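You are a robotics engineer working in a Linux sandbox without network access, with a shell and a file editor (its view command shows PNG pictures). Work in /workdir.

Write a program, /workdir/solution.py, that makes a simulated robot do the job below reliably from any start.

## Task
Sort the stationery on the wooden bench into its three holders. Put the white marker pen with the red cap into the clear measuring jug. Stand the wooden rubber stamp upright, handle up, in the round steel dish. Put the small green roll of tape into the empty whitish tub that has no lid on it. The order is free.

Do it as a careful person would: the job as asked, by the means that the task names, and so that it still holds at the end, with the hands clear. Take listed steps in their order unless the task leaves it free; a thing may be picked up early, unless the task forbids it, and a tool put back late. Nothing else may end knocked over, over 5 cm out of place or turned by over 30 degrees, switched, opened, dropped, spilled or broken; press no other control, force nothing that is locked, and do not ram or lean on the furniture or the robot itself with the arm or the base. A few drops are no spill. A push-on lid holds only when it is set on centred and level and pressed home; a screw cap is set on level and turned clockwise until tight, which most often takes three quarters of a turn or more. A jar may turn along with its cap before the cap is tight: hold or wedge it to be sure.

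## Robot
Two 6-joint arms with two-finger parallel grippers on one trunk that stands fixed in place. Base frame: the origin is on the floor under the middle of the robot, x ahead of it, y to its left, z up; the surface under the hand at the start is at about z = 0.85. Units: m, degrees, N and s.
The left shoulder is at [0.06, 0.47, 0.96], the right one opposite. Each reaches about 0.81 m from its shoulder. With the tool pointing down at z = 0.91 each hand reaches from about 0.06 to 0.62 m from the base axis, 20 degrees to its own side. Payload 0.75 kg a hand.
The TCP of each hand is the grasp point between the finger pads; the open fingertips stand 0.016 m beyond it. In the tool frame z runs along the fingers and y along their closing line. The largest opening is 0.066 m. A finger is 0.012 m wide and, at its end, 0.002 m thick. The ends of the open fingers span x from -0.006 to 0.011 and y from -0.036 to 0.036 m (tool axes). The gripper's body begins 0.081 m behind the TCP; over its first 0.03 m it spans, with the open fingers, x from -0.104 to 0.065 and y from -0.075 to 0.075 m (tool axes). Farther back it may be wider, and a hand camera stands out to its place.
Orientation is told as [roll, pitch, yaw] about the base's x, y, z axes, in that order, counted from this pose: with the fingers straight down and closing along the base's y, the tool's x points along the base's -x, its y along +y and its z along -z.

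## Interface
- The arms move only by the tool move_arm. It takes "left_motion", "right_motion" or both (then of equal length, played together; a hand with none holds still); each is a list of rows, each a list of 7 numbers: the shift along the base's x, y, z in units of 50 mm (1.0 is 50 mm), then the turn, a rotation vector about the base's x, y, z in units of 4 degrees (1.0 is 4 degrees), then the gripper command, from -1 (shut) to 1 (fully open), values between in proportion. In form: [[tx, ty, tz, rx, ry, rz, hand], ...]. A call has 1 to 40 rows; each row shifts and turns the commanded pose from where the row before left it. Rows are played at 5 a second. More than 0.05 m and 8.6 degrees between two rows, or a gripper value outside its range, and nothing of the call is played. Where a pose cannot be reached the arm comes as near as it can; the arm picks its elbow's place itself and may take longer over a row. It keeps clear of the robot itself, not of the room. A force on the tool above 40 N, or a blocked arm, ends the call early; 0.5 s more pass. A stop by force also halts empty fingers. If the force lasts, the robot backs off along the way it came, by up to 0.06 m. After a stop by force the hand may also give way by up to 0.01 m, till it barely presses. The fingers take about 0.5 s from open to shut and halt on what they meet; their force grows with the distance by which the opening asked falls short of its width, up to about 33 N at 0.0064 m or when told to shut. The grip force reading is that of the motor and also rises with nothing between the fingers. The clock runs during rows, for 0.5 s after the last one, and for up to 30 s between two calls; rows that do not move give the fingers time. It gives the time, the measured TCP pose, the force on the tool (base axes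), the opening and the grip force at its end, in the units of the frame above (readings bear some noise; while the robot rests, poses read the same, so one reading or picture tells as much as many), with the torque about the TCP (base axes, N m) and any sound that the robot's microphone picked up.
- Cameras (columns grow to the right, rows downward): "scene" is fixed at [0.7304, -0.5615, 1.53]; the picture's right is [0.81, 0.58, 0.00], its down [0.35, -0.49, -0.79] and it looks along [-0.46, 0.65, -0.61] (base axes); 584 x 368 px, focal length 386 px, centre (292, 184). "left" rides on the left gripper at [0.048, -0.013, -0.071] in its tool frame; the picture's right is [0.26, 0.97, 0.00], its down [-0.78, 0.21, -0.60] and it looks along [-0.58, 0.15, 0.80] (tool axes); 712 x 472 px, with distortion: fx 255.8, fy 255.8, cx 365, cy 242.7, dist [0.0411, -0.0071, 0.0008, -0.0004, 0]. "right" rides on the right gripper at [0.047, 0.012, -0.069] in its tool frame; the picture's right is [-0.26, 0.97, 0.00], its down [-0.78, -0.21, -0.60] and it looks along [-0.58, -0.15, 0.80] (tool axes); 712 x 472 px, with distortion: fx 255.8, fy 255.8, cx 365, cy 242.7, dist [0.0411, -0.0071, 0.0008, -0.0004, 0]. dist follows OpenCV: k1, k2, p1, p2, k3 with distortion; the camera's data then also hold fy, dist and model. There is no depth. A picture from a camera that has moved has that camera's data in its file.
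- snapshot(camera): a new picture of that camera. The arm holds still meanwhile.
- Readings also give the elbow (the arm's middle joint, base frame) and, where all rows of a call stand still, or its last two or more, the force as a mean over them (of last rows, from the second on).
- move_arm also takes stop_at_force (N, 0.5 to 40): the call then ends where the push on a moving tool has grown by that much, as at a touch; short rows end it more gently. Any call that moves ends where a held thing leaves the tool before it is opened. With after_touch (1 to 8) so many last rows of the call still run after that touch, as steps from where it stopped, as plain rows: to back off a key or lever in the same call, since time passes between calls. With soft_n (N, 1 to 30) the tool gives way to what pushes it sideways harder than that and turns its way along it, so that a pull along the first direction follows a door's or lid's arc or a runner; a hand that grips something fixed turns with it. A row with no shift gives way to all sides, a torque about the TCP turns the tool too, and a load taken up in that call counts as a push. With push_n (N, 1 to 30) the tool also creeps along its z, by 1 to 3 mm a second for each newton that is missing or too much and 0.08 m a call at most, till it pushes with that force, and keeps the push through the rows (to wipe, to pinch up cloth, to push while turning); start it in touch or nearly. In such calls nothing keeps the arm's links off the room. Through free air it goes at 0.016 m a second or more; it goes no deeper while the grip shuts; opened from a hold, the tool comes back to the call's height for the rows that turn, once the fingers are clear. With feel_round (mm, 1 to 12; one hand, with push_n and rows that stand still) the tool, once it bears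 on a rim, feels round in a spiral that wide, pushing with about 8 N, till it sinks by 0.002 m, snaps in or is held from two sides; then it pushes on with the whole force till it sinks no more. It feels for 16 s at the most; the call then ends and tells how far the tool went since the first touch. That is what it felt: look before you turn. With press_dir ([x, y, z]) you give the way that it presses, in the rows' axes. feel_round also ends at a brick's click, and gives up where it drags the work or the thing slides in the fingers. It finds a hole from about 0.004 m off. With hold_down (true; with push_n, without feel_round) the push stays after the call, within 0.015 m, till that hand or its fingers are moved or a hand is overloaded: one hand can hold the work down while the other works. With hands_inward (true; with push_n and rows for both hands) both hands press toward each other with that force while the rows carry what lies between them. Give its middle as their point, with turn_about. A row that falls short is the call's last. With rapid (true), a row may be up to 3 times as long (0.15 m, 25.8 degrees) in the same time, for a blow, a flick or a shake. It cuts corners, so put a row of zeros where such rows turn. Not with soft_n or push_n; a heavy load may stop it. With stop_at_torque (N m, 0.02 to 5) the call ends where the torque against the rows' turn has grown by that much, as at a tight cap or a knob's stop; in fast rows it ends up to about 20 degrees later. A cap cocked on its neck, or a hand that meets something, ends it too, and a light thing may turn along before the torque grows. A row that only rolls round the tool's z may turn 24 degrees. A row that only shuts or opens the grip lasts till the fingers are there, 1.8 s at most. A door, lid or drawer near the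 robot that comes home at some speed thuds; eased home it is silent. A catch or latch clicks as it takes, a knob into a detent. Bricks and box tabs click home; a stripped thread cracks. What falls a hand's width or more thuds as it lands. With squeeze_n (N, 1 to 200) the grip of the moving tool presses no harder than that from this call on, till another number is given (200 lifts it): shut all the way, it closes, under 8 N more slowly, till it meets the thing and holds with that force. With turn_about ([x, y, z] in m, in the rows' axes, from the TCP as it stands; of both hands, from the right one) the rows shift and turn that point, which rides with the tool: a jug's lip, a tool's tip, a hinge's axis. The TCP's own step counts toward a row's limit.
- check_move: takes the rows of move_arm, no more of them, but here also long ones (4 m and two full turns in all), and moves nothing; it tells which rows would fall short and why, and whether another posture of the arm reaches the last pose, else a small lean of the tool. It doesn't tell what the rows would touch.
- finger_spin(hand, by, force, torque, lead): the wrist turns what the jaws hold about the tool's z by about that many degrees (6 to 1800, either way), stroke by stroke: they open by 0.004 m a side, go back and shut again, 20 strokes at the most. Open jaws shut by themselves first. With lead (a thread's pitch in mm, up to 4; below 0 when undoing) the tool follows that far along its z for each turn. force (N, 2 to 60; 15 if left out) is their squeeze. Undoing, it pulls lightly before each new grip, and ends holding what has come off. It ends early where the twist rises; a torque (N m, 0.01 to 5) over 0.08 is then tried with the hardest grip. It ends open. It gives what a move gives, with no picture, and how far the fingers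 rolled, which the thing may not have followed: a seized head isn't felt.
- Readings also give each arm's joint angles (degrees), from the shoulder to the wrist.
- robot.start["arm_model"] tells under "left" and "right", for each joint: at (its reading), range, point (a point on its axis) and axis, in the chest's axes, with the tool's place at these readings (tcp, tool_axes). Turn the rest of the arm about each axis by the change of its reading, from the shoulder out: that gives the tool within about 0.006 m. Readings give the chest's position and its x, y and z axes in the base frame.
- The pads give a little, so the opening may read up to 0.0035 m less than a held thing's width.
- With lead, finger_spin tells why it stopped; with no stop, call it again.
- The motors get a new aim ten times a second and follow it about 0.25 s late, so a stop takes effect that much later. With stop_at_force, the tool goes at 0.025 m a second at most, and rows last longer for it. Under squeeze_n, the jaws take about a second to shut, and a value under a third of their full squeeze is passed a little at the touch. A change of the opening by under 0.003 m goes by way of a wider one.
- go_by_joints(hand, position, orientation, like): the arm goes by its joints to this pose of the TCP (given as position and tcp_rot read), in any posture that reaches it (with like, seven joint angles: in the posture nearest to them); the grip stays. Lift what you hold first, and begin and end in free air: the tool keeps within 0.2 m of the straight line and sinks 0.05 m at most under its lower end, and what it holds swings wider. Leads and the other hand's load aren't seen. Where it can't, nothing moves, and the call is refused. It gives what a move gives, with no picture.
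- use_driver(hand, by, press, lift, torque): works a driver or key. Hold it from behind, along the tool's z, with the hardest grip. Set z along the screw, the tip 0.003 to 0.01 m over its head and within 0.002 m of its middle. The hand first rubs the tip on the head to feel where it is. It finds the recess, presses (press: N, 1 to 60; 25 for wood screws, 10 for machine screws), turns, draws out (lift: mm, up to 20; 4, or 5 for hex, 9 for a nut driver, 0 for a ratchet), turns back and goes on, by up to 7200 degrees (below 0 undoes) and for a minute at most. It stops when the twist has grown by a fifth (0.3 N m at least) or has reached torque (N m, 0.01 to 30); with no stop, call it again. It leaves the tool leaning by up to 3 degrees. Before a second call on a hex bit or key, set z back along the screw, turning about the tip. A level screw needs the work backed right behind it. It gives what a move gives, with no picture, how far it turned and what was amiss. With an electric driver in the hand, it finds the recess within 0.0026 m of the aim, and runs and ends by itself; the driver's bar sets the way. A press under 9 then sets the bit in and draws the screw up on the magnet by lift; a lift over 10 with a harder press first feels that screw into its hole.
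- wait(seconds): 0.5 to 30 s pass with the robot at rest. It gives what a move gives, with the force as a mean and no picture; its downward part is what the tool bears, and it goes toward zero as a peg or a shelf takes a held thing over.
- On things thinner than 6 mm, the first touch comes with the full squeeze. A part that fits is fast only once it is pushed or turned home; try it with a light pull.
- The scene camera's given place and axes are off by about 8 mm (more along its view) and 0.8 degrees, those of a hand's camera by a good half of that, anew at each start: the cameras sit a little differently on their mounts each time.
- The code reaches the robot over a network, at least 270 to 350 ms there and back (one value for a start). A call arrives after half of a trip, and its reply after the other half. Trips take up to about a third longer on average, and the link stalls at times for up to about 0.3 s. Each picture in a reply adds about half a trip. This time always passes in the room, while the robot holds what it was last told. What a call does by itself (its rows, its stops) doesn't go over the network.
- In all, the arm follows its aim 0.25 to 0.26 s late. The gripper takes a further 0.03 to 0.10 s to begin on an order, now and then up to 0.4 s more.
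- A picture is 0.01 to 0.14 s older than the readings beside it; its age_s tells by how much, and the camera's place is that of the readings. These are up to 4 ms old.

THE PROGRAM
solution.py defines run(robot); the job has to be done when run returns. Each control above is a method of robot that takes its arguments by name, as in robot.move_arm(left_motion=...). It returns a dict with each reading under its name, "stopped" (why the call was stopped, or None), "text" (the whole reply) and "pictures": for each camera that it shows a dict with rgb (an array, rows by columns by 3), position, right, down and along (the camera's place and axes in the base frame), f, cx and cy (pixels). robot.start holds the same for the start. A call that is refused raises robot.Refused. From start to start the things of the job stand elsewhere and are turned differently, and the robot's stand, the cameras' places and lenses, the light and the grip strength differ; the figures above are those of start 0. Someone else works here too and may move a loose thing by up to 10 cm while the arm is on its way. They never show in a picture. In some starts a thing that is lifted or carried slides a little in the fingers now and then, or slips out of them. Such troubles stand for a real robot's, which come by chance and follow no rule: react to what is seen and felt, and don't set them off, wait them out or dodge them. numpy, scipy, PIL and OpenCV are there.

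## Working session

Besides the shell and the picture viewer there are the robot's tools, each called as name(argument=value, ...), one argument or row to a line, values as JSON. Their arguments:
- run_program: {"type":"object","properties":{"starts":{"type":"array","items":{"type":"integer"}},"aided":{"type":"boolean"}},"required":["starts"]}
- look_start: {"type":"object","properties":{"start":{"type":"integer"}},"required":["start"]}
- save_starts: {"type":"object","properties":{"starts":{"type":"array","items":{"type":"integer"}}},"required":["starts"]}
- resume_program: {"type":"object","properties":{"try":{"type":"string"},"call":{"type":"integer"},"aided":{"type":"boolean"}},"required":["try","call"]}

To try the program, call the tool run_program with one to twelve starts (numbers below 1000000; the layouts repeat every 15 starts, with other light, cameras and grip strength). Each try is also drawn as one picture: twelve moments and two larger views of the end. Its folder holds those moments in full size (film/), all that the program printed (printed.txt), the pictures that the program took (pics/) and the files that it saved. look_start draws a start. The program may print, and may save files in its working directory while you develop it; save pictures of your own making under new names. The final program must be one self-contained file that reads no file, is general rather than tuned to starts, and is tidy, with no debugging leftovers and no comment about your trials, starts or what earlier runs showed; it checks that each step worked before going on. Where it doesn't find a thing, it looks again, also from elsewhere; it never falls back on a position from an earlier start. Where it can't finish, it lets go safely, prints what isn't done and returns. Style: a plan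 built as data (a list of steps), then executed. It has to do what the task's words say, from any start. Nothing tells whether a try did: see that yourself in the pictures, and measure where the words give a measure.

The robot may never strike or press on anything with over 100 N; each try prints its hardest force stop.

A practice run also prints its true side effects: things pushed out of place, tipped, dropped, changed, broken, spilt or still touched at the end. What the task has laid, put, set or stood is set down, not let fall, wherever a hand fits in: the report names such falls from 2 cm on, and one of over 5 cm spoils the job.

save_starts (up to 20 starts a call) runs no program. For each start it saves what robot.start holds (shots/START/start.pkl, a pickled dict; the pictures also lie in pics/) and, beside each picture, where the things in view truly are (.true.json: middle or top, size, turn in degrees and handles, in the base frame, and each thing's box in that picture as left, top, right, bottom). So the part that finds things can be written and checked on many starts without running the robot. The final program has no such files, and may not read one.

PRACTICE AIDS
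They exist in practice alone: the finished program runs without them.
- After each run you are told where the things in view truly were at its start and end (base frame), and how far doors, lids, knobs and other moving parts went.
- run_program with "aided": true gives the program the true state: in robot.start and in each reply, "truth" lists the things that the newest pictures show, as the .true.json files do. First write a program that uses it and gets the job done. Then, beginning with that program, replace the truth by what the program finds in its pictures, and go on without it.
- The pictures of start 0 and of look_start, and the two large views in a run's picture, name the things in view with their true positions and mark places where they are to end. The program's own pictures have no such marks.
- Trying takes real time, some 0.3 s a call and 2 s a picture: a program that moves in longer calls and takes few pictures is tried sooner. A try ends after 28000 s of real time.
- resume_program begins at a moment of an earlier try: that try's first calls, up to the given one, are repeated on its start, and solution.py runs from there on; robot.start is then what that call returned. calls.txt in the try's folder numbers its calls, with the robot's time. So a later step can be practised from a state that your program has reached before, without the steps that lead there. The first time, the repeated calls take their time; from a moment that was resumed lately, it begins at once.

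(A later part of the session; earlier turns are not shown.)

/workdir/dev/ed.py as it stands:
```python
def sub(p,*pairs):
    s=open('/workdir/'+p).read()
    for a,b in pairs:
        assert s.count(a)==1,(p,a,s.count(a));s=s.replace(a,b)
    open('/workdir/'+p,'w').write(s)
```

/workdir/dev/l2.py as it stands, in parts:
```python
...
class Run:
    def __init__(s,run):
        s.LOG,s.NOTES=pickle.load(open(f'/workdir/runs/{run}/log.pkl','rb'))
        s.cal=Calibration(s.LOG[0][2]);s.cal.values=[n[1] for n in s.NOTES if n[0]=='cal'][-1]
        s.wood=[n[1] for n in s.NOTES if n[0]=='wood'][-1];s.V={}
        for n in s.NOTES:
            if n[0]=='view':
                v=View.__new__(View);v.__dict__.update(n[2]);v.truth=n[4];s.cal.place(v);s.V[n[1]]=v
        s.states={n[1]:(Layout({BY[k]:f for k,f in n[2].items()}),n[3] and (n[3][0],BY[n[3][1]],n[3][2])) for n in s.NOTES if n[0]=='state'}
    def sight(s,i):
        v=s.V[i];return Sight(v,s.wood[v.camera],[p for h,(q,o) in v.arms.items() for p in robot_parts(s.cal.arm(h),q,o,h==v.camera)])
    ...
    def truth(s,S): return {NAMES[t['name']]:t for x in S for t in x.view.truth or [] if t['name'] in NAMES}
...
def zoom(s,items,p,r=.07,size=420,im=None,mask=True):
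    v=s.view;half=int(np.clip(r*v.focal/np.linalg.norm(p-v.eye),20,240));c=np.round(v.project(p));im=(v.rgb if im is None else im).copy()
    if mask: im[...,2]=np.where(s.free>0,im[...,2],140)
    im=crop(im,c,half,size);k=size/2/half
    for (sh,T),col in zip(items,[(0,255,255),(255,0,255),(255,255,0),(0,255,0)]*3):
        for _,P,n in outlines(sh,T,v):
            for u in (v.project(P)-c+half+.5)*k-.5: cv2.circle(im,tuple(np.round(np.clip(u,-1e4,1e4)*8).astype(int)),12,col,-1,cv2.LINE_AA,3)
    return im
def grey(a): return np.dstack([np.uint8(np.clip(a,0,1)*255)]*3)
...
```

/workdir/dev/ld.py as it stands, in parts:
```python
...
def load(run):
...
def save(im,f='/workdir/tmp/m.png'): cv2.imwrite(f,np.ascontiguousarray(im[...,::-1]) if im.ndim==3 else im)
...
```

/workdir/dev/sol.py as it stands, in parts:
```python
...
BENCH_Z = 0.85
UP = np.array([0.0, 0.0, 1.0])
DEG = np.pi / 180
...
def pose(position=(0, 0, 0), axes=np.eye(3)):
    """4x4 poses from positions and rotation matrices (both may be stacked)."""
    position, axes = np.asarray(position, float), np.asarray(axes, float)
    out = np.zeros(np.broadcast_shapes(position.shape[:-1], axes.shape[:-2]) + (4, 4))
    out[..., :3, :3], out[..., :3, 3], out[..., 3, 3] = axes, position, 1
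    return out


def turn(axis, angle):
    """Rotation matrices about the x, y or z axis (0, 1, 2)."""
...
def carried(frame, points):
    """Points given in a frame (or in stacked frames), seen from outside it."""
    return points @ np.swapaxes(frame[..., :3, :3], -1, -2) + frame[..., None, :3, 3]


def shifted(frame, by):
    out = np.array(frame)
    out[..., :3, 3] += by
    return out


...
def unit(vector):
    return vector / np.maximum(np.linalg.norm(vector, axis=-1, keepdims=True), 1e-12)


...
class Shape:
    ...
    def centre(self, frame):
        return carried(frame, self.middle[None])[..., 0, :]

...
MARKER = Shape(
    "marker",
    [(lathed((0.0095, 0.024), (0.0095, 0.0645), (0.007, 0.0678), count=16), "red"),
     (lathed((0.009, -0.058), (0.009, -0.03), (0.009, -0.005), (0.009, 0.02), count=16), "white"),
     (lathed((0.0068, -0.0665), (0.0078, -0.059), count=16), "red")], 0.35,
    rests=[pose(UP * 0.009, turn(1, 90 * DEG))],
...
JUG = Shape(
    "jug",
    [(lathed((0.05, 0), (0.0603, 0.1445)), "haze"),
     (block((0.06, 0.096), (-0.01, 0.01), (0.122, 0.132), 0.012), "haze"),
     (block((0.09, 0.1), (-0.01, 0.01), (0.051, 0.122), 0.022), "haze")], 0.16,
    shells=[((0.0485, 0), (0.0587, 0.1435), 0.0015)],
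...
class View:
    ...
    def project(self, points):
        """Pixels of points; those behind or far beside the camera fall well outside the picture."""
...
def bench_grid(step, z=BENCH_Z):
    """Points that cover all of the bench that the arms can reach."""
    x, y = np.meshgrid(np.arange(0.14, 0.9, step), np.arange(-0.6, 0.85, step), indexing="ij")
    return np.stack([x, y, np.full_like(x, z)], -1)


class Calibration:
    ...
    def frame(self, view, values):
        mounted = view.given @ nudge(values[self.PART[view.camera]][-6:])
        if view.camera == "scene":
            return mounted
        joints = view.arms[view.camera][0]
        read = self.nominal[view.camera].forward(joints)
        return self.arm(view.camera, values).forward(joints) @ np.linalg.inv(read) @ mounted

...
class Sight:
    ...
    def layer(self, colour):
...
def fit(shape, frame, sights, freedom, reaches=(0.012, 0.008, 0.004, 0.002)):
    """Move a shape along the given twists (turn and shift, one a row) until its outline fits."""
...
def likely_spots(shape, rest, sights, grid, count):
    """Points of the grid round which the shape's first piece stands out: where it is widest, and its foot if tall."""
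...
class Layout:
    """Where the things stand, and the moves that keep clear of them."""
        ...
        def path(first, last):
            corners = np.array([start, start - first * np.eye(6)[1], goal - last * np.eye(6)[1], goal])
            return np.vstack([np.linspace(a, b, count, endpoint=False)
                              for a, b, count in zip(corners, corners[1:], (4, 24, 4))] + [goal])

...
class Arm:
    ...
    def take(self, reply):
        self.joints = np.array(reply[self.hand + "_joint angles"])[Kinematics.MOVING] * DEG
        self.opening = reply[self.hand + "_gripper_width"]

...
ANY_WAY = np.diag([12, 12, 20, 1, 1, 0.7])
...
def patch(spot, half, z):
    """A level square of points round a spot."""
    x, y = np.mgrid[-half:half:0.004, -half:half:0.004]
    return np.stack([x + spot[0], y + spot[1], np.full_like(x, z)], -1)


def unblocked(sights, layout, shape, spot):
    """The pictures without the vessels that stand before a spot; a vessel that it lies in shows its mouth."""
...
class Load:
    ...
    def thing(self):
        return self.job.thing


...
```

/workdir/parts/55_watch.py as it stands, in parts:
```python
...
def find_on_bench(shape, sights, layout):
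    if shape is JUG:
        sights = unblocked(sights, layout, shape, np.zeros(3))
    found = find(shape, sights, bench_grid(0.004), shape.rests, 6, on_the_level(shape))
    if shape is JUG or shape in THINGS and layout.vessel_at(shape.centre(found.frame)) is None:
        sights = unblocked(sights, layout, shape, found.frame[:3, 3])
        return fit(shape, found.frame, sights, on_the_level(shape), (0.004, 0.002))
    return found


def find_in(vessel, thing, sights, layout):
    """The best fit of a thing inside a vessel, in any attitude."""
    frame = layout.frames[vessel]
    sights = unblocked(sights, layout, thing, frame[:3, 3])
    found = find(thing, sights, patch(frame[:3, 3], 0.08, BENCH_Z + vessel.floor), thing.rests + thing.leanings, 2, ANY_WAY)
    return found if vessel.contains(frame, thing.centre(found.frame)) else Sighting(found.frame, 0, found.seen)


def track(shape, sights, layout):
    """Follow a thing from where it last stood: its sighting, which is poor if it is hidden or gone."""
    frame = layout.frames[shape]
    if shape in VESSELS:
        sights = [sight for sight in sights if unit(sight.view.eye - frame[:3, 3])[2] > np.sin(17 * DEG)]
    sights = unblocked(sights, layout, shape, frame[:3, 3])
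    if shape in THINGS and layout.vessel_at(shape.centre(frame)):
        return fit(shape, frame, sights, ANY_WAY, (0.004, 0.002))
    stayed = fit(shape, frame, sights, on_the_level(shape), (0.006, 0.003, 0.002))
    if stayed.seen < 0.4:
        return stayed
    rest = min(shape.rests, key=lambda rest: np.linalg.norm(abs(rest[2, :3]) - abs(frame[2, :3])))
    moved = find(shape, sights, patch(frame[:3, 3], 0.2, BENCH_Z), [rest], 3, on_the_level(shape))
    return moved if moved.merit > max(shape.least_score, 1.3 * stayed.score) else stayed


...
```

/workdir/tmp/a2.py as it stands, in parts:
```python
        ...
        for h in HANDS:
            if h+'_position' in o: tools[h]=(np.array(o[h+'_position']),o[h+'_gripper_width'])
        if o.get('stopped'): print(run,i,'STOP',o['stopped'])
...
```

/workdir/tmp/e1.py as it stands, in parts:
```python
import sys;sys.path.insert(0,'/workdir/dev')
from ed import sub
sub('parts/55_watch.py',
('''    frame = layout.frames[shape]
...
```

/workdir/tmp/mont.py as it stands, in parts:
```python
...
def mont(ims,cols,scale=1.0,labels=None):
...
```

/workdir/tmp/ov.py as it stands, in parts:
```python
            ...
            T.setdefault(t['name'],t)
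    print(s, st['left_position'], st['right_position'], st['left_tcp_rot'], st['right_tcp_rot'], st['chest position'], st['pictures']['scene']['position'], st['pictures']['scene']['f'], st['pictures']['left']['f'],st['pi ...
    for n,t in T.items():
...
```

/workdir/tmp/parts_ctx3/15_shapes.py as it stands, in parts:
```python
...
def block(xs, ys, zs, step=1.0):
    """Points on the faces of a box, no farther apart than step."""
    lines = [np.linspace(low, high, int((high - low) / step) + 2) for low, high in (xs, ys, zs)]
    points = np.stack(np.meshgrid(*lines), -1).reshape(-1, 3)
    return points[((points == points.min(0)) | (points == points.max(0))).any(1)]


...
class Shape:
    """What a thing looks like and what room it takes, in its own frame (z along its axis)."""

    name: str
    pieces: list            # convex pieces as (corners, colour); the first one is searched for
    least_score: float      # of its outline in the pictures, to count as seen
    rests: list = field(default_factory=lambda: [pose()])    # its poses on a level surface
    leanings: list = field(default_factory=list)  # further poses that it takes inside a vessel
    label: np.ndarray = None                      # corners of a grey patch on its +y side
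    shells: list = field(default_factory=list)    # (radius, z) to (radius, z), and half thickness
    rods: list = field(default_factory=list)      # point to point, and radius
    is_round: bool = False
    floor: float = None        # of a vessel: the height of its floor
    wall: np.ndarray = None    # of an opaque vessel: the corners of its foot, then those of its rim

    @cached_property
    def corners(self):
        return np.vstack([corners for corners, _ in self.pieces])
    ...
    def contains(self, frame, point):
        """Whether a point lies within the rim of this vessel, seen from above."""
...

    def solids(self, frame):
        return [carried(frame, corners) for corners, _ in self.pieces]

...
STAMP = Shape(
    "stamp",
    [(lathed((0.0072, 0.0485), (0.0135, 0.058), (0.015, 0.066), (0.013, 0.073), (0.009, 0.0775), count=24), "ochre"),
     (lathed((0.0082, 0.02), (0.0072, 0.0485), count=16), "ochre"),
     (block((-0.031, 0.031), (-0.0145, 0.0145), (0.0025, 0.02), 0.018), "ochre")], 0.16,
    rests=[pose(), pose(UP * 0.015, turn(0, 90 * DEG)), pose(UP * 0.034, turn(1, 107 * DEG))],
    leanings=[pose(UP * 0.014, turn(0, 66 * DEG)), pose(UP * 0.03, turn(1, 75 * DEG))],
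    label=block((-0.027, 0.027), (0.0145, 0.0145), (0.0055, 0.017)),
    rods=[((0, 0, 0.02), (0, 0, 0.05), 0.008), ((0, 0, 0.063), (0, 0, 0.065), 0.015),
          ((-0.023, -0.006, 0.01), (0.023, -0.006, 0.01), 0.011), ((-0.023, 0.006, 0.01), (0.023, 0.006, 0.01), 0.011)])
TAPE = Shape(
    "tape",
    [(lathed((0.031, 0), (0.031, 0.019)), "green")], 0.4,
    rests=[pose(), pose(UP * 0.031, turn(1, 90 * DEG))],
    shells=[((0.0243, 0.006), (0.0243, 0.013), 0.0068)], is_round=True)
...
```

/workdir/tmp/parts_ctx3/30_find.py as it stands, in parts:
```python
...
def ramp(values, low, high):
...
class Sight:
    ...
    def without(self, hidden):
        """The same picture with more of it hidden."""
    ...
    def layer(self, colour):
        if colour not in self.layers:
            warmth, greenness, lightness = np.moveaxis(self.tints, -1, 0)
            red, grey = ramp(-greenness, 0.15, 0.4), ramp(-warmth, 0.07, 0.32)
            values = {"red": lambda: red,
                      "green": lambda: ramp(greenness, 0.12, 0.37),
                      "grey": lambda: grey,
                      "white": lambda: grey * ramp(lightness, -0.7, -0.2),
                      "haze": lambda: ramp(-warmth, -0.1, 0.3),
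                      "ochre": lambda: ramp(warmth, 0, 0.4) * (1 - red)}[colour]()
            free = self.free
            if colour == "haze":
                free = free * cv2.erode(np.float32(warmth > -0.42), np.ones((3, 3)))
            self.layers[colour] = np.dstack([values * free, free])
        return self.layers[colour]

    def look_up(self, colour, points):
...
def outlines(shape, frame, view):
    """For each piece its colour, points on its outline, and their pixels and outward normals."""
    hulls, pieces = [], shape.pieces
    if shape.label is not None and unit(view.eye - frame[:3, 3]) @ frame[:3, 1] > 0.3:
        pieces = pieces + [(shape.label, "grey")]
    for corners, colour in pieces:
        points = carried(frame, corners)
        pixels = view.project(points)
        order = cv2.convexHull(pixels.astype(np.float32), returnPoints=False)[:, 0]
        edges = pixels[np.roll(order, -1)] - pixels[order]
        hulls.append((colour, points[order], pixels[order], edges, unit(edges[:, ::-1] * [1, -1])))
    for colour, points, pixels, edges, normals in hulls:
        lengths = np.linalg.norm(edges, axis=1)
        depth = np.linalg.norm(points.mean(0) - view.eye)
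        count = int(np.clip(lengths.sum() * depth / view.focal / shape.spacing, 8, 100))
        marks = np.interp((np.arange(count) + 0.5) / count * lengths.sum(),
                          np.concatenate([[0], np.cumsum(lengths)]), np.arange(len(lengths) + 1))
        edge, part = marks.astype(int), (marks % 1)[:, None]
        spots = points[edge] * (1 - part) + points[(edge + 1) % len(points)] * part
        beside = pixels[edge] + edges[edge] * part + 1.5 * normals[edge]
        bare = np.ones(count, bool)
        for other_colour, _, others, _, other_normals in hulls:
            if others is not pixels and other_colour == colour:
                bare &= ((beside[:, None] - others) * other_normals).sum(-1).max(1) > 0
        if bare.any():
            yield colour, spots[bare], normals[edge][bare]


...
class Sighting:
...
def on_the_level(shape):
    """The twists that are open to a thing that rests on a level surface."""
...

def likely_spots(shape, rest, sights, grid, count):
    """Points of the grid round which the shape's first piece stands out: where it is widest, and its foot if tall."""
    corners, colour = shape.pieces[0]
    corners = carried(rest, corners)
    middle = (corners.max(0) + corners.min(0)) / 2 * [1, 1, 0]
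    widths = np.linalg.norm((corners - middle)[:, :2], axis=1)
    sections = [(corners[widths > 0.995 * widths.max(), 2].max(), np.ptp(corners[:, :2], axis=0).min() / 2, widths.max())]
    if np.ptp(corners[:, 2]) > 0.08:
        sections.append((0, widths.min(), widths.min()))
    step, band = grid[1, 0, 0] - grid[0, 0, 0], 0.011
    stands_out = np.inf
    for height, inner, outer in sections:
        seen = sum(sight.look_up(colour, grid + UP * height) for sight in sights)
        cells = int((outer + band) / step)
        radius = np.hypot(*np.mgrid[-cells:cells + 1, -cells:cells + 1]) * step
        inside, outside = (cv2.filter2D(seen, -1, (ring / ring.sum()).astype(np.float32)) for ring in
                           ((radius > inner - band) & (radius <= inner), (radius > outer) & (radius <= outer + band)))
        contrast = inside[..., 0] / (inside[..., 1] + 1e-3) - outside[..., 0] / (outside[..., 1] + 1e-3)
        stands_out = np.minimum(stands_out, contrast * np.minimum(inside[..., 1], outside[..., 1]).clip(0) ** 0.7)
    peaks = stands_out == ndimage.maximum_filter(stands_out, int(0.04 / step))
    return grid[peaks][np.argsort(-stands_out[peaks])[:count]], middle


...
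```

View /workdir/runs/011_start2/film.png

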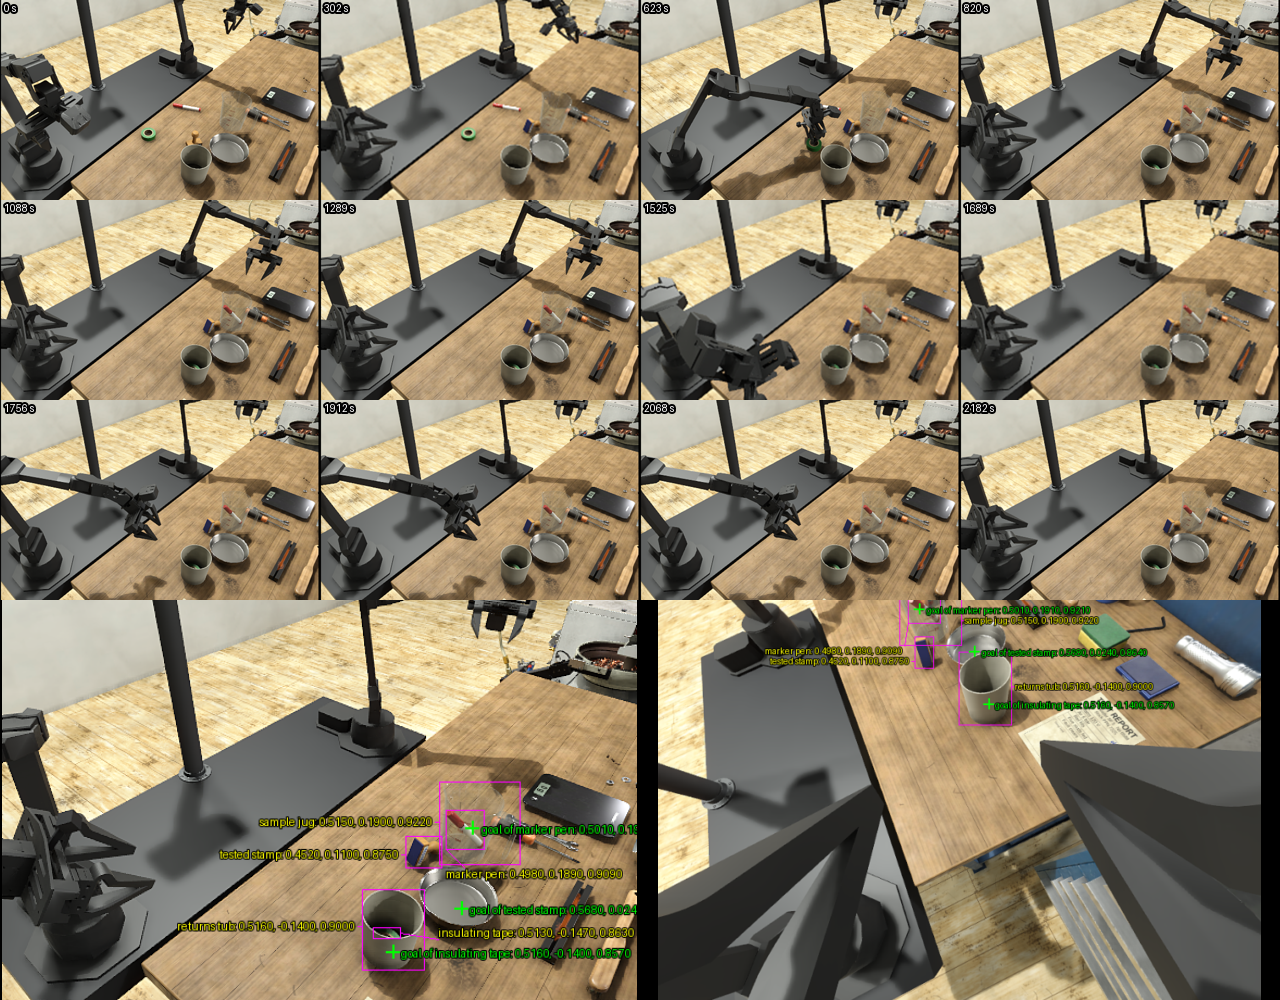

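```bash
cd /workdir && export OMP_NUM_THREADS=1 OPENBLAS_NUM_THREADS=1 && grep -v "  track" runs/011_start12/trace.txt | cut -c1-150 | sed -n 111,150p; cat > tmp/b4.py <<'E'
import sys;sys.path.insert(0,'/workdir/dev')
from l2 import *
for run in sys.argv[1:]:
    LOG,NOTES=pickle.load(open(f'/workdir/runs/{run}/log.pkl','rb'))
    for i,(n,k,o) in enumerate(LOG):
        if o.get('stopped'):
            h='left' if 'left_motion' in k else 'right';rows=np.array(k[h+'_motion'])
            print(run,i,o['stopped'][:40],'rows',len(rows),'from',[x[2][h+'_position'] for x in LOG[:i] if h+'_position' in x[2]][-1],'to',o[h+'_position'],o[h+'_tcp_rot'],'w',o[h+'_gripper_width'],'t',o['time'])
            print('   ',o['text'][:700].replace('\n',' | '))
            print('   step mm',np.round(np.linalg.norm(rows[:,:3],axis=1)*50).astype(int).tolist())
E
python3 tmp/b4.py 011_start12 011_start2 009_start5 009_start12
```

```text
[178 358s] choose marker left hold 10
[180 372s] opening 0.05 0.05 0.0
[181 378s] watch marker
[185 382s] follow left to [329, 350, 869] err [-11, 24, -4] [-1, 8, 7] F [-10.6, 9.6, 22.2]
[185 382s] watch marker
[189 386s] opening 0 0.0158 33.1
[190 388s] follow left to [329, 352, 918] err [-10, -4, -38] [3, 6, -1] F [0.8, -1.9, -10.9]
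[190 388s] watch 
  held marker 0.41 seen 1.6 shift 0.0 rot [0, 0, 0] err [-3, 4, -1] tilt 0
FORCED DETOUR
[193 388s] stopover [340, 0, 859] 0.7 of 96
[194 404s] sort TROUBLE the left arm stopped: stopped in row 20 (left hand): the held thing left the tool; the commanded pose is now the measured one
[194 404s] RECOVER
[195 405s] opening 0 0.0 25.9
[196 408s] opening 0.066 0.0659 0.1
[197 410s] opening 0.066 0.0655 0.1
  locate tub 0.49 seen 8.8 [557, -17, 850] err [1, 3, 0] tilt 0
  locate dish 0.55 seen 9.6 [710, 172, 850] err [0, 3, 0] tilt None
  locate jug 0.28 seen 7.7 [555, 345, 850] err [5, 2, 0] tilt 0
  locate marker 0.07 seen 9.0 [862, 296, 859] err [518, 218, 851] tilt 36
[227 494s] look_round [555, 345, 850]
  find_in jug marker 0.09 seen 3.5 tilt 89 err [164, 241, 861] tilt 36
[235 518s] look_round [557, -17, 850]
  find_in tub marker 0.00 seen 3.5 tilt 43 
[243 542s] look_round [710, 172, 850]
  find_in dish marker 0.09 seen 4.0 tilt 46 
[251 564s] sort TROUBLE the marker is not found
[251 564s] RECOVER
[252 567s] opening 0.066 0.0659 0.1
[253 568s] opening 0.066 0.0655 0.0
  locate tub 0.50 seen 9.1 [557, -17, 850] err [1, 3, 0] tilt 0
  locate dish 0.58 seen 9.5 [710, 172, 850] err [0, 3, 0] tilt None
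  locate jug 0.28 seen 6.6 [555, 345, 850] err [5, 1, 0] tilt 0
  locate marker 0.10 seen 7.1 [862, 302, 859] 
[283 653s] look_round [555, 345, 850]
  find_in jug marker 0.09 seen 3.5 tilt 88 
[291 677s] look_round [557, -17, 850]
  find_in tub marker 0.00 seen 3.5 tilt 34 
[299 702s] look_round [710, 172, 850]
  find_in dish marker 0.09 seen 3.8 tilt 41 
011_start12 194 stopped in row 20 (left hand): the held  rows 22 from [0.3295, 0.3513, 0.9151] to [0.3148, 0.0387, 0.9718] [-1.9, -30.2, -43.9] w 0.0 t 403.5
    time: 403.5 | left_position: [0.3148, 0.0387, 0.9718] | left_tcp_rot: [-1.9, -30.2, -43.9] | left_contact_force: [7.0, -15.1, 1.0] | left_moment: [0.39, 0.12, 0.09] | left_gripper_width: 0.0 | left_grasp_force: 26.0 | left_joint angles: [62.3, 11.7, 0.0, 97.2, -10.9, 42.2, 24.1] | left_elbow: [0.1148, 0.364, 1.242] | right_position: [0.3553, -0.4775, 1.2224] | right_tcp_rot: [0.0, 54.2, -110.1] | right_contact_force: [5.6, -3.7, 6.4] | right_moment: [-0.03, 0.25, 0.15] | right_gripper_width: 0.0655 | right_grasp_force: 0.1 | right_joint angles: [-33.7, -11.8, 0.0, 87.7, 56.6, 109.1, 93.9] | right_elbow: [0.0569, -0.4678, 1.266] | left joints allow a turn about the tool's z of: [200.0, -150.0] | chest position: [-0.0001, -0.000
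   step mm [8, 16, 24, 24, 21, 24, 24, 24, 24, 24, 24, 24, 24, 24, 24, 24, 24, 24, 24, 20, 12, 4]
011_start2 46 stopped in row 10 (right hand): the held rows 14 from [0.4394, -0.0232, 0.9703] to [0.3898, 0.0639, 1.0362] [3.1, -50.5, 64.5] w 0.0 t 123.1
    time: 123.1 | left_position: [0.3561, 0.478, 1.2226] | left_tcp_rot: [-1.5, 55.1, 108.4] | left_contact_force: [1.3, 0.4, 2.5] | left_moment: [-0.03, 0.03, -0.05] | left_gripper_width: 0.066 | left_grasp_force: 0.1 | left_joint angles: [-34.0, -11.7, 0.0, 88.0, 57.4, 109.0, 92.7] | left_elbow: [0.0581, 0.4691, 1.266] | right_position: [0.3898, 0.0639, 1.0362] | right_tcp_rot: [3.1, -50.5, 64.5] | right_contact_force: [10.1, 11.6, 4.1] | right_moment: [-0.21, 0.31, 0.13] | right_gripper_width: 0.0 | right_grasp_force: 24.3 | right_joint angles: [55.0, 24.8, 0.0, 73.7, 19.1, 33.3, -22.3] | right_elbow: [0.1631, -0.3231, 1.2069] | right joints allow a turn about the tool's z of: [190.0, -150.0] | chest position: [0.0, 0.0, 0.9599
   step mm [21, 10, 15, 16, 17, 18, 19, 20, 21, 16, 24, 20, 12, 4]
009_start5 112 stopped in row 1 (left hand): the held t rows 22 from [0.2707, 0.085, 0.9154] to [0.2707, 0.0839, 0.9182] [0.7, -34.7, -124.7] w 0.0 t 246.9
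    time: 246.9 | left_position: [0.2707, 0.0839, 0.9182] | left_tcp_rot: [0.7, -34.7, -124.7] | left_contact_force: [1.6, -1.5, 2.5] | left_moment: [0.2, 0.16, -0.14] | left_gripper_width: 0.0 | left_grasp_force: 24.3 | left_joint angles: [46.8, 15.9, 0.0, 104.1, 40.5, 58.4, -99.1] | left_elbow: [0.1547, 0.368, 1.2322] | right_position: [0.3571, -0.4785, 1.2191] | right_tcp_rot: [-0.2, 54.3, -110.0] | right_contact_force: [4.9, -1.5, 5.3] | right_moment: [-0.01, 0.09, 0.04] | right_gripper_width: 0.0657 | right_grasp_force: 0.0 | right_joint angles: [-33.7, -11.4, 0.0, 87.9, 56.6, 109.0, 93.3] | right_elbow: [0.0589, -0.4698, 1.2661] | left joints allow a turn about the tool's z of: [70.0, -270.0] | chest position: [-0.0001, -0.0
   step mm [8, 16, 24, 16, 24, 24, 24, 24, 24, 24, 24, 24, 24, 24, 24, 24, 24, 9, 24, 20, 12, 4]
009_start12 137 stopped in row 7 (left hand): the held t rows 7 from [0.3319, 0.3508, 0.8684] to [0.3297, 0.3521, 0.9147] [0.0, -24.0, -29.7] w 0.0 t 354.6
    time: 354.6 | left_position: [0.3297, 0.3521, 0.9147] | left_tcp_rot: [0.0, -24.0, -29.7] | left_contact_force: [-2.1, 2.5, -2.4] | left_moment: [-0.13, -0.38, 0.05] | left_gripper_width: 0.0 | left_grasp_force: 26.5 | left_joint angles: [21.3, -17.9, 0.0, 141.7, 6.3, 32.6, -13.0] | left_elbow: [0.0271, 0.4829, 1.2638] | right_position: [0.3537, -0.4748, 1.2215] | right_tcp_rot: [0.6, 54.7, -109.5] | right_contact_force: [3.0, -1.8, 4.9] | right_moment: [-0.02, 0.27, 0.26] | right_gripper_width: 0.0659 | right_grasp_force: 0.0 | right_joint angles: [-33.6, -12.4, 0.0, 88.7, 57.0, 108.7, 93.4] | right_elbow: [0.0549, -0.4671, 1.2661] | left joints allow a turn about the tool's z of: [160.0, -190.0] | chest position: [-0.0001, -
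   step mm [12, 8, 11, 11, 9, 6, 2]
```

```bash
cd /workdir && export OMP_NUM_THREADS=1 OPENBLAS_NUM_THREADS=1 && for r in runs/00[789]_* runs/01[01]_*; do awk -v r=$(basename $r) '/choose/{c=$4" "$5" "$7} /opening 0 /{if($5>0.005) printf "%s %s w=%s\n", r, c, $5} /left the tool/{print r, "  SLIP"} /held/{if($7>5) print r,"   slide",$2,$7,$9,$10,$11,$NF}' $r/trace.txt 2>/dev/null; done | grep -v tape | awk '{k=$1; $1=""; a[k]=a[k] " |" $0} END{for(k in a) print k a[k]}' | sort; cat tmp/a3.py
```

```text
007_start0 | stamp right 2 w=0.0281 | slide stamp 36.5 [0, 30, 0] 4 | slide stamp 8.0 [-1, -5, -1] 34 | marker left 3 w=0.019 | slide marker 7.5 [2, 0, -1] 63 | slide marker 5.2 [0, -4, 1] 55
008_start1 | stamp left 1 w=0.0282 | slide stamp 5.3 [-2, 2, -1] 0 | marker left 7 w=0.0156 | slide marker 5.1 [2, 2, -1] 2 | slide marker 15.3 [-2, -11, -1] 61
008_start2 | stamp right 2 w=0.0279 | slide stamp 12.8 [-1, 10, 2] 1 | slide stamp 6.2 [-1, 3, 1] 1 | slide stamp 7.6 [0, 3, 1] 0 | marker left 3 w=0.0189 | slide marker 8.2 [0, -5, 0] 56
008_start3 | stamp right 2 w=0.0284 | slide stamp 6.0 [1, 0, -1] 0 | slide stamp 10.6 [-3, 5, 2] 0 | marker left 4 w=0.0192 | slide marker 5.4 [1, -2, -1] 1 | slide marker 6.5 [0, -2, 0] 53
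008_start4 | stamp right 2 w=0.0279 | slide stamp 9.0 [7, -6, 0] 2 | slide stamp 16.1 [4, -3, -8] 2 | slide stamp 15.8 [5, 0, -7] 1 | marker left 3 w=0.0191 | slide marker 5.3 [1, 2, -2] 58 | slide marker 28.7 [0, 11, 0] 68 | slide marker 5.9 [1, 2, -2] 58
008_start5 | stamp right 2 w=0.0268 | slide stamp 8.6 [0, -5, -1] 0
008_start6 | stamp left 3 w=0.0286 | slide stamp 7.1 [1, 3, -2] 1 | marker left 9 w=0.0156 | slide marker 7.7 [3, 5, -1] 70
009_start10 | stamp right 4 w=0.0275 | marker left 3 w=0.019
009_start11 | stamp right 6 w=0.0277 | marker left 1 w=0.0166
009_start12 | stamp left 4 w=0.0283 | marker left 10 w=0.0158 | SLIP | slide 355s] arm stopped in row one | SLIP | slide 355s] arm stopped in row one | marker left 10 w=0.0156 | slide marker 42.7 [1, 18, -1] 90
009_start13 | stamp right 5 w=0.0278 | marker left 3 w=0.0189
009_start14 | stamp right 5 w=0.0283 | slide stamp 71.4 [-90, -4, -154] 2 | marker left 3 w=0.019
009_start5 | stamp right 4 w=0.0284 | marker left 9 w=0.0155 | slide marker 54.2 [0, 8, 2] 36 | SLIP | slide 247s] arm stopped in row one | marker left 9 w=0.0157
009_start6 | stamp left 6 w=0.0288 | marker left 3 w=0.0188
009_start7 | stamp left 4 w=0.0281 | marker left 9 w=0.0156
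009_start8 | stamp right 5 w=0.0279 | marker left 4 w=0.0188
009_start9 | stamp right 5 w=0.0286 | slide stamp 21.6 [1, 1, 1] 0 | marker left 3 w=0.019
010_start12 | stamp left 4 w=0.0281 | slide stamp 6.0 [5, 1, 2] 1
011_start12 | stamp left 4 w=0.0283 | slide stamp 8.2 [2, 4, -2] 0 | slide stamp 9.0 [6, 7, 3] 4 | stamp left 4 w=0.0279 | marker left 10 w=0.0158 | SLIP | slide 404s] arm stopped in row one
011_start2 | stamp right 4 w=0.0279 | SLIP | slide 123s] arm stopped in row one | marker left 3 w=0.0192 | marker left 3 w=0.0189
import sys;sys.path.insert(0,'/workdir/dev')
from l2 import *
# true in-hand motion: truth centre and axis in the tool frame, per watch
for run in sys.argv[1:]:
    R=Run(run);out={}
    for c,(L,load) in R.states.items():
        if not load: continue
        h,sh,held=load;vs=[R.V[c+k] for k in(0,1,2) if c+k in R.V];tool=R.cal.arm(h).forward(vs[0].arms[h][0])
        t=[t for v in vs for t in v.truth if NAMES.get(t['name']) is sh]
        if not t: continue
        t=t[-1];T=tool@held;e=np.array(t['centre'])-carried(T,sh.middle[None])[0]
        tilt=np.degrees(np.arccos(abs(T[2,2])));tilt=90-tilt if sh is MARKER else tilt
        out.setdefault(sh.name,[]).append(f"{c}:{np.round(e*1000).astype(int).tolist()} {t['tilt']}/{tilt:.0f}")
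    for k,v in out.items(): print(run[4:],k,' '.join(v))
```

```bash
cd /workdir && export OMP_NUM_THREADS=1 OPENBLAS_NUM_THREADS=1 && cat > tmp/b5.py <<'E'
import sys;sys.path.insert(0,'/workdir/dev')
from l2 import *
R=Run('011_start2');idx=[i for i in sorted(R.V) if 49<i<=102];print(idx)
print([t for i in idx[:3] for t in R.V[i].truth if 'stamp' in t['name']][:1])
S=[R.sight(i) for i in idx];T=shifted(pose(axes=turn(2,0)),[.452,.11,.875]);ims=[]
for s in S:
    uv=s.view.project(T[:3,3])
    if (uv>0).all() and (uv<s.view.size).all(): ims.append(zoom(s,[],T[:3,3],.075,size=250))
save(mont(ims[:20],5))
E
python3 tmp/b5.py
```

```text
[53, 55, 57, 59, 61, 63, 67, 69, 71, 73, 75, 77, 79, 81, 83, 85, 86, 89, 91, 93, 94, 97, 99, 101, 102]
[{'name': 'tested stamp', 'centre': [0.452, 0.11, 0.875], 'size': [0.062, 0.03, 0.078], 'yaw': -108.0, 'tilt': 106, 'foot_top_z': [0.835, 0.915]}]
```

View /workdir/tmp/m.png

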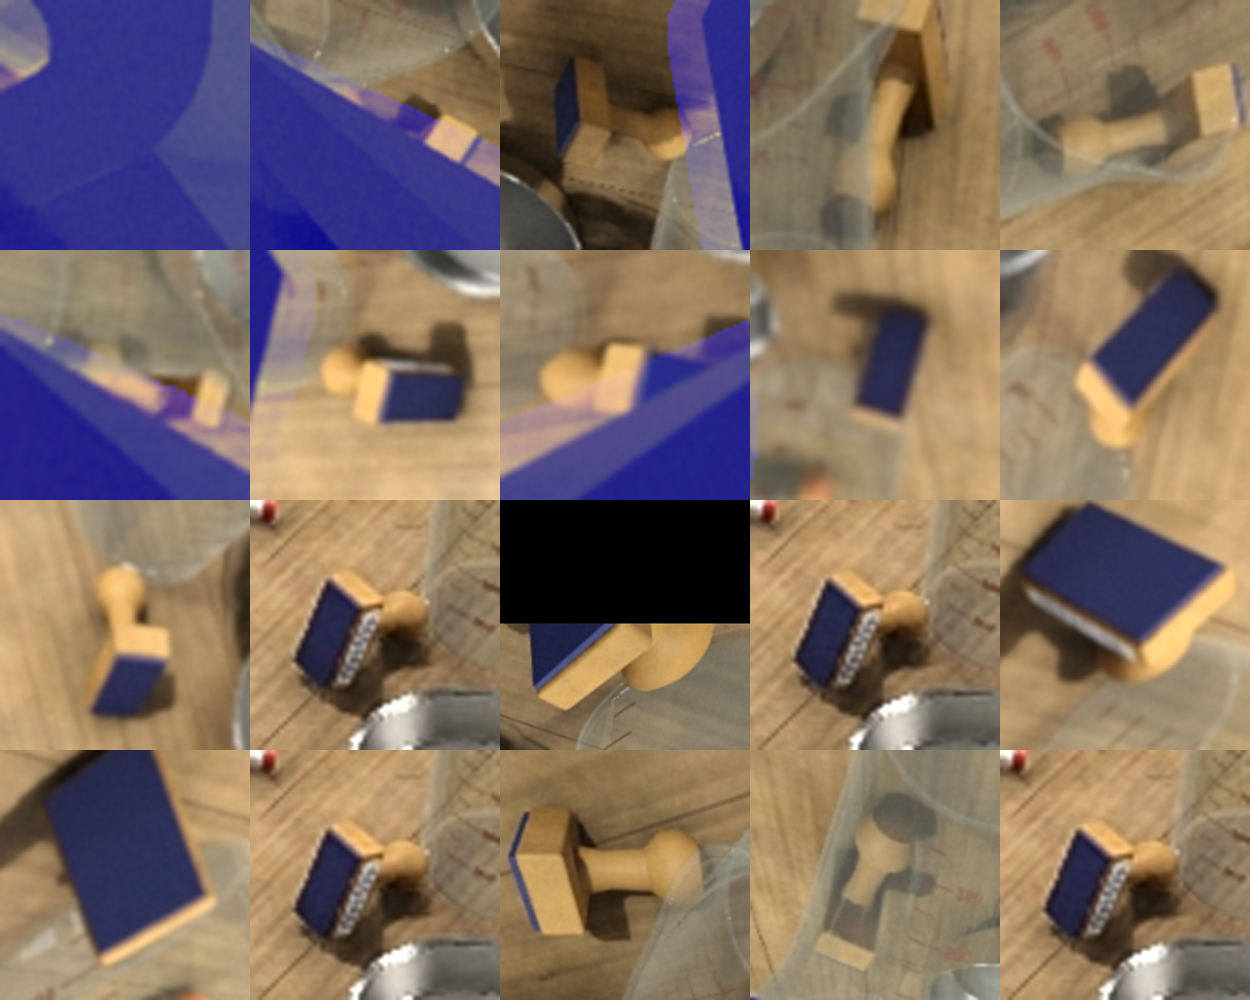

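```bash
cd /workdir && export OMP_NUM_THREADS=1 OPENBLAS_NUM_THREADS=1 && cat > tmp/b6.py <<'E'
import sys;sys.path.insert(0,'/workdir/dev')
from l2 import *
R=Run('011_start2');idx=[i for i in sorted(R.V) if 325<i<=332];S=[R.sight(i) for i in idx]
L=[Layout({BY[k]:f for k,f in n[2].items()}) for n in R.NOTES if n[0]=='round' and n[1]==326][0]
print(R.truth(S)[MARKER]);T=L.frames[MARKER]
U=unblocked(S,L,MARKER,L.frames[JUG][:3,3])
f=fit(MARKER,T,U,ANY_WAY);print(f.score,f.seen,MARKER.centre(f.frame),f.frame[:3,2])
for rest in MARKER.rests+MARKER.leanings:
    sp,m=likely_spots(MARKER,rest,U,patch(L.frames[JUG][:3,3],.08,BENCH_Z+.004),4);print(sp.round(3).tolist(),carried(rest,MARKER.pieces[0][0]).mean(0))
print('cap',carried(f.frame,MARKER.pieces[0][0]).mean(0))
p=MARKER.centre(f.frame)
save(mont([zoom(s,[(MARKER,f.frame)],p,.1,size=310) for s in U]+[zoom(s,[],p,.1,size=310,im=grey(s.layer(c)[...,0]),mask=False) for c in('red','white') for s in U],4))
E
python3 tmp/b6.py
```

```text
{'name': 'marker pen', 'centre': [0.498, 0.189, 0.909], 'size': [0.135, 0.02, 0.018], 'yaw': -136.0, 'tilt': 48, 'foot_top_z': [0.852, 0.966]}
0.35269217223801047 4.0 [0.495 0.188 0.91 ] [-0.488 -0.466  0.738]
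[[0.441, 0.266, 0.854], [0.509, 0.158, 0.854], [0.417, 0.11, 0.854], [0.573, 0.23, 0.854]] [0.052 0.    0.009]
[[0.465, 0.158, 0.854], [0.481, 0.222, 0.854], [0.421, 0.11, 0.854], [0.533, 0.158, 0.854]] [0.033 0.    0.095]
[[0.493, 0.138, 0.854], [0.501, 0.162, 0.854], [0.573, 0.214, 0.854], [0.445, 0.238, 0.854]] [0.033 0.    0.015]
cap [0.47  0.164 0.948]
```

View /workdir/tmp/m.png

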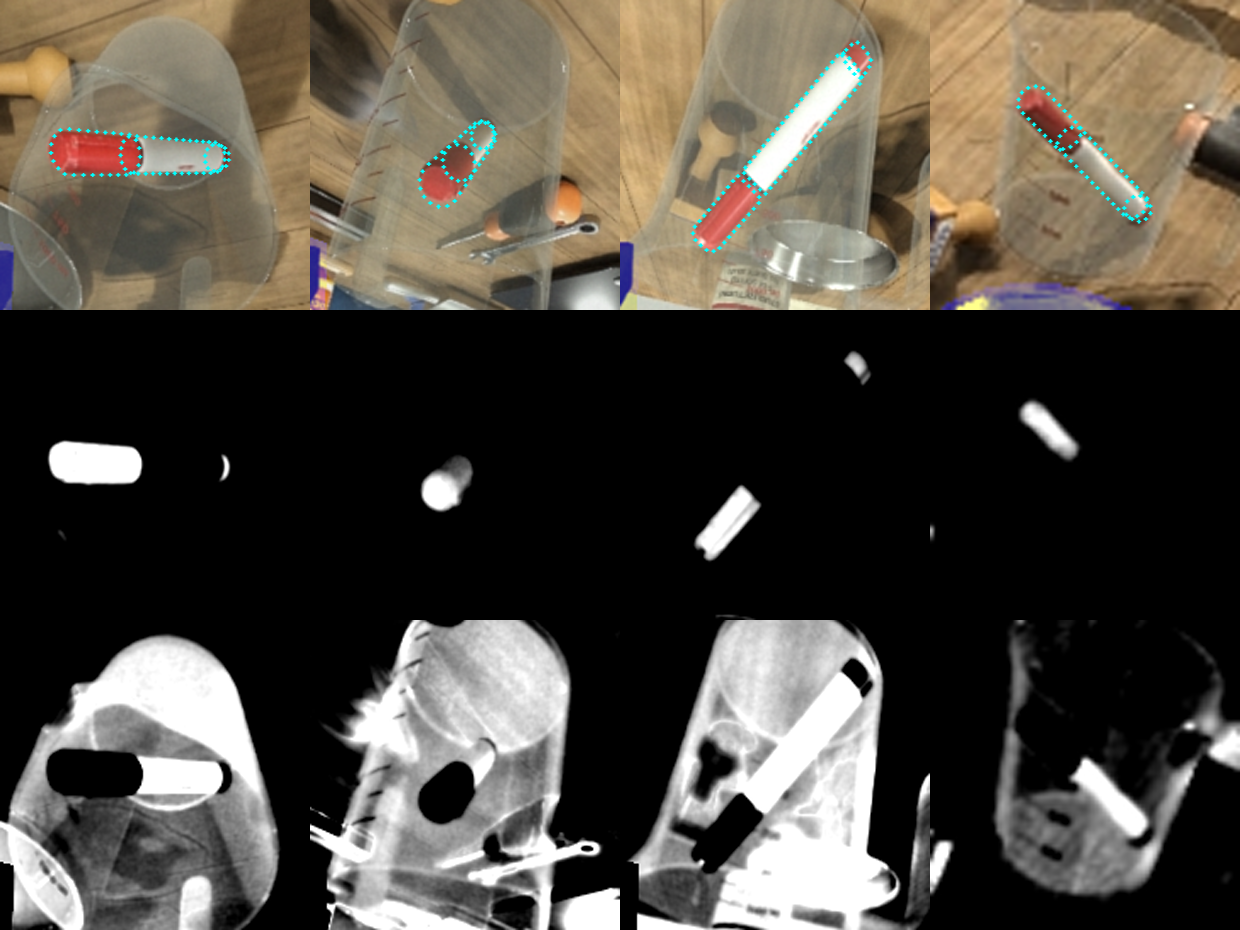

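```bash
cd /workdir && export OMP_NUM_THREADS=1 OPENBLAS_NUM_THREADS=1 && cat > tmp/e2.py <<'E'
import sys;sys.path.insert(0,'/workdir/dev')
from ed import sub
sub('parts/15_shapes.py',
('''    pieces: list            # convex pieces as (corners, colour); the first one is searched for
''','''    pieces: list            # convex pieces as (corners, colour)
'''),
('''    label: np.ndarray = None                      # corners of a grey patch on its +y side
''','''    marks: list = field(default_factory=list)     # flat patches as (corners, colour, outward normal)
'''),
('''    def solids(self, frame):''','''    def showing(self, toward):
        """Its pieces, and those of its marks that face a direction."""
        return self.pieces + [(corners, colour) for corners, colour, normal in self.marks if toward @ normal > 0.3]

    def solids(self, frame):'''),
('''    label=block((-0.027, 0.027), (0.0145, 0.0145), (0.0055, 0.017)),
''','''    marks=[(block((-0.027, 0.027), (0.0145, 0.0145), (0.0055, 0.017)), "grey", (0, 1, 0)),
           (block((-0.0295, 0.0295), (-0.0135, 0.0135), (0, 0)), "navy", (0, 0, -1))],
'''))
sub('parts/30_find.py',
('''                      "grey": lambda: grey,
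''','''                      "navy": lambda: ramp(-warmth, 0.7, 1.05),
                      "grey": lambda: grey,
'''),
('''    hulls, pieces = [], shape.pieces
    if shape.label is not None and unit(view.eye - frame[:3, 3]) @ frame[:3, 1] > 0.3:
        pieces = pieces + [(shape.label, "grey")]
    for corners, colour in pieces:
''','''    hulls = []
    for corners, colour in shape.showing(unit(view.eye - frame[:3, 3]) @ frame[:3, :3]):
'''))
s=open('/workdir/parts/30_find.py').read()
s=s[:s.index('def likely_spots')]+'''def sections(shape, rest):
    """Level sections by which a resting shape is searched for: middle, colour, least and greatest radius.

    Each group has to stand out as a whole: the first piece where it is widest, with its foot if it is tall,
    and the underside of a thing that has fallen over.
    """
    corners, colour = shape.pieces[0]
    corners = carried(rest, corners)
    middle = (corners.max(0) + corners.min(0)) / 2 * [1, 1, 0]
    widths = np.linalg.norm((corners - middle)[:, :2], axis=1)
    widest = corners[widths > 0.995 * widths.max(), 2].max()
    groups = [[(middle + UP * widest, colour, np.ptp(corners[:, :2], axis=0).min() / 2, widths.max())]]
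    if np.ptp(corners[:, 2]) > 0.08:
        groups[0].append((middle, colour, widths.min(), widths.min()))
    for corners, colour, normal in shape.marks:
        if normal[2] < 0 and rest[2, 2] < 0.7:
            groups.append([(carried(rest, corners).mean(0), colour, 0.008, np.ptp(corners, axis=0).max() / 2)])
    return groups


def likely_spots(group, sights, grid, count):
    """Points of the grid round which a group of sections stands out."""
    step, band = grid[1, 0, 0] - grid[0, 0, 0], 0.011
    stands_out = np.inf
    for middle, colour, inner, outer in group:
        seen = sum(sight.look_up(colour, grid + UP * middle[2]) for sight in sights)
        cells = int((outer + band) / step)
        radius = np.hypot(*np.mgrid[-cells:cells + 1, -cells:cells + 1]) * step
        inside, outside = (cv2.filter2D(seen, -1, (ring / ring.sum()).astype(np.float32)) for ring in
                           ((radius > inner - band) & (radius <= inner), (radius > outer) & (radius <= outer + band)))
        contrast = inside[..., 0] / (inside[..., 1] + 1e-3) - outside[..., 0] / (outside[..., 1] + 1e-3)
        stands_out = np.minimum(stands_out, contrast * np.minimum(inside[..., 1], outside[..., 1]).clip(0) ** 0.7)
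    peaks = stands_out == ndimage.maximum_filter(stands_out, int(0.04 / step))
    return grid[peaks][np.argsort(-stands_out[peaks])[:count]]


def best_turned(shape, rest, spot, sights):
    """The shape at rest, turned about a spot so that its pieces and marks stand out best."""
    frames = pose(spot, turn(2, np.arange(60) * 6 * DEG)) @ rest
    agreement = np.zeros(len(frames))
    for corners, colour, *normal in shape.pieces[1:] + shape.marks:
        middle, size = corners.mean(0), np.ptp(corners, axis=0)
        cores = [carried(frames, middle + (corners - middle) * np.where(size == size.max(), 0.7, part))
                 for part in (0.6, 1.9)]
        for sight in sights:
            inside, outside = (sight.look_up(colour, points).mean(1) for points in cores)
            facing = (frames[:, :3, :3] @ normal[0] @ unit(sight.view.eye - spot)).clip(0) if normal else 1
            agreement += facing * size.max() * (inside[:, 0] * outside[:, 1] - outside[:, 0] * inside[:, 1])
    return frames[np.argmax(agreement)]


def rough_fits(shape, sights, grid, rests, count):
    """Fits of a shape that rests at the likeliest spots of a grid."""
    fits = []
    for rest in rests:
        for group in sections(shape, rest):
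            centred = shifted(rest, -group[0][0] * [1, 1, 0])
            fits += [fit(shape, best_turned(shape, centred, spot, sights), sights, on_the_level(shape), (0.012, 0.006))
                     for spot in likely_spots(group, sights, grid, count)]
    return fits


def refined(shape, rough, sights, freedom):
    """The best of some rough fits, after a finer fit of the likeliest."""
    frames = [found.frame for found in sorted(rough, key=lambda found: -found.merit)[:3]]
    if shape.marks:
        frames += [frame @ pose(axes=turn(2, np.pi)) for frame in frames]
    return max((fit(shape, frame, sights, freedom, (0.008, 0.004, 0.002)) for frame in frames), key=attrgetter("merit"))


def find(shape, sights, grid, rests, count):
    """The best fit of a shape that rests anywhere on the grid."""
    return refined(shape, rough_fits(shape, sights, grid, rests, count), sights, on_the_level(shape))
'''
open('/workdir/parts/30_find.py','w').write(s)
sub('parts/55_watch.py',
("shape.rests, 6, on_the_level(shape))","shape.rests, 6)"),
("[rest], 3, on_the_level(shape))","[rest], 3)"),
('''    frame = layout.frames[vessel]
    sights = unblocked(sights, layout, thing, frame[:3, 3])
    found = find(thing, sights, patch(frame[:3, 3], 0.08, BENCH_Z + vessel.floor), thing.rests + thing.leanings, 2, ANY_WAY)
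    return found if vessel.contains(frame, thing.centre(found.frame)) else Sighting(found.frame, 0, found.seen)
''','''    def inside(found):
        return vessel.contains(layout.frames[vessel], thing.centre(found.frame))

    floor = layout.frames[vessel][:3, 3] + UP * vessel.floor
    sights = unblocked(sights, layout, thing, floor)
    rough = rough_fits(thing, sights, patch(floor, 0.08, floor[2]), thing.rests + thing.leanings, 2)
    for leaning in thing.leanings:
        across = pose(floor, turn(2, np.arange(12) * 30 * DEG)) @ shifted(leaning, -thing.centre(leaning) * [1, 1, 0])
        rough += [fit(thing, frame, sights, on_the_level(thing), (0.014, 0.007)) for frame in across]
    if thing in layout.frames:
        rough.append(fit(thing, layout.frames[thing], sights, ANY_WAY, (0.012, 0.006)))
    found = refined(thing, list(filter(inside, rough)) or rough, sights, ANY_WAY)
    return found if inside(found) else Sighting(found.frame, 0, found.seen)
'''))
E
python3 tmp/e2.py && python3 dev/build.py && cat > tmp/b7.py <<'E'
import sys,time;sys.path.insert(0,'/workdir/dev')
from l2 import *
R=Run('011_start2');K=sorted(R.V)
L=[Layout({BY[k]:f for k,f in n[2].items()}) for n in R.NOTES if n[0]=='round' and n[1]==326][0]
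S=[R.sight(i) for i in K if 325<i<=332];t=time.time()
for LL in (L,L.without(MARKER)):
    f=find_in(JUG,MARKER,S,LL);print(f.score,f.seen,MARKER.centre(f.frame),time.time()-t)
for lo,hi in((49,79),(104,134),(159,189)):
    S=[R.sight(i) for i in K if lo<i<=hi];t=time.time()
    f=find_on_bench(STAMP,S,L.without(MARKER).without(TAPE));print(len(S),f.score,f.seen,STAMP.centre(f.frame),f.frame[:3,2],time.time()-t)
    print(sorted([(round(r.merit,2),STAMP.centre(r.frame).round(2).tolist()) for r in rough_fits(STAMP,S,bench_grid(.004),STAMP.rests,6)],reverse=True)[:7])
S=[s for s in S if (s.view.project(f.frame[:3,3])>0).all() and (s.view.project(f.frame[:3,3])<s.view.size).all()][-6:];p=STAMP.centre(f.frame)
save(mont([zoom(s,[(STAMP,f.frame)],p,.075,size=210) for s in S]+[zoom(s,[],p,.075,size=210,im=grey(s.layer(c)[...,0]),mask=False) for c in('navy','ochre') for s in S],6))
E
python3 tmp/b7.py
```

```text
0.3582949781232786 4.0 [0.496 0.187 0.909] 0.5961322784423828
0.3582949781232786 4.0 [0.496 0.187 0.909] 1.1844112873077393
13 0.18555888204591056 8.248882 [0.916 0.223 0.89 ] [0. 0. 1.] 3.412614345550537
[(np.float64(0.14), [0.45, 0.11, 0.87]), (np.float64(0.14), [0.45, 0.11, 0.87]), (np.float64(0.11), [0.91, 0.24, 0.89]), (np.float64(0.11), [0.67, -0.49, 0.86]), (np.float64(0.11), [0.65, -0.49, 0.86]), (np.float64(0.1), [0.91, 0.26, 0.89]), (np.float64(0.09), [0.79, -0.11, 0.86])]
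13 0.16081600508534571 6.474987 [0.448 0.113 0.872] [ 0.324  0.9   -0.292] 3.090939998626709
[(np.float64(0.16), [0.45, 0.11, 0.87]), (np.float64(0.16), [0.45, 0.11, 0.87]), (np.float64(0.08), [0.85, -0.28, 0.86]), (np.float64(0.08), [0.79, -0.13, 0.86]), (np.float64(0.07), [0.95, 0.02, 0.87]), (np.float64(0.07), [0.91, 0.25, 0.89]), (np.float64(0.07), [0.55, -0.49, 0.86])]
13 0.1292386827790549 7.468563 [0.449 0.113 0.872] [ 0.337  0.895 -0.292] 2.970778226852417
[(np.float64(0.13), [0.45, 0.11, 0.87]), (np.float64(0.11), [0.9, 0.2, 0.89]), (np.float64(0.08), [0.91, 0.26, 0.89]), (np.float64(0.08), [0.79, -0.13, 0.86]), (np.float64(0.08), [0.52, -0.49, 0.86]), (np.float64(0.07), [0.75, 0.11, 0.86]), (np.float64(0.07), [0.74, 0.12, 0.87])]
```

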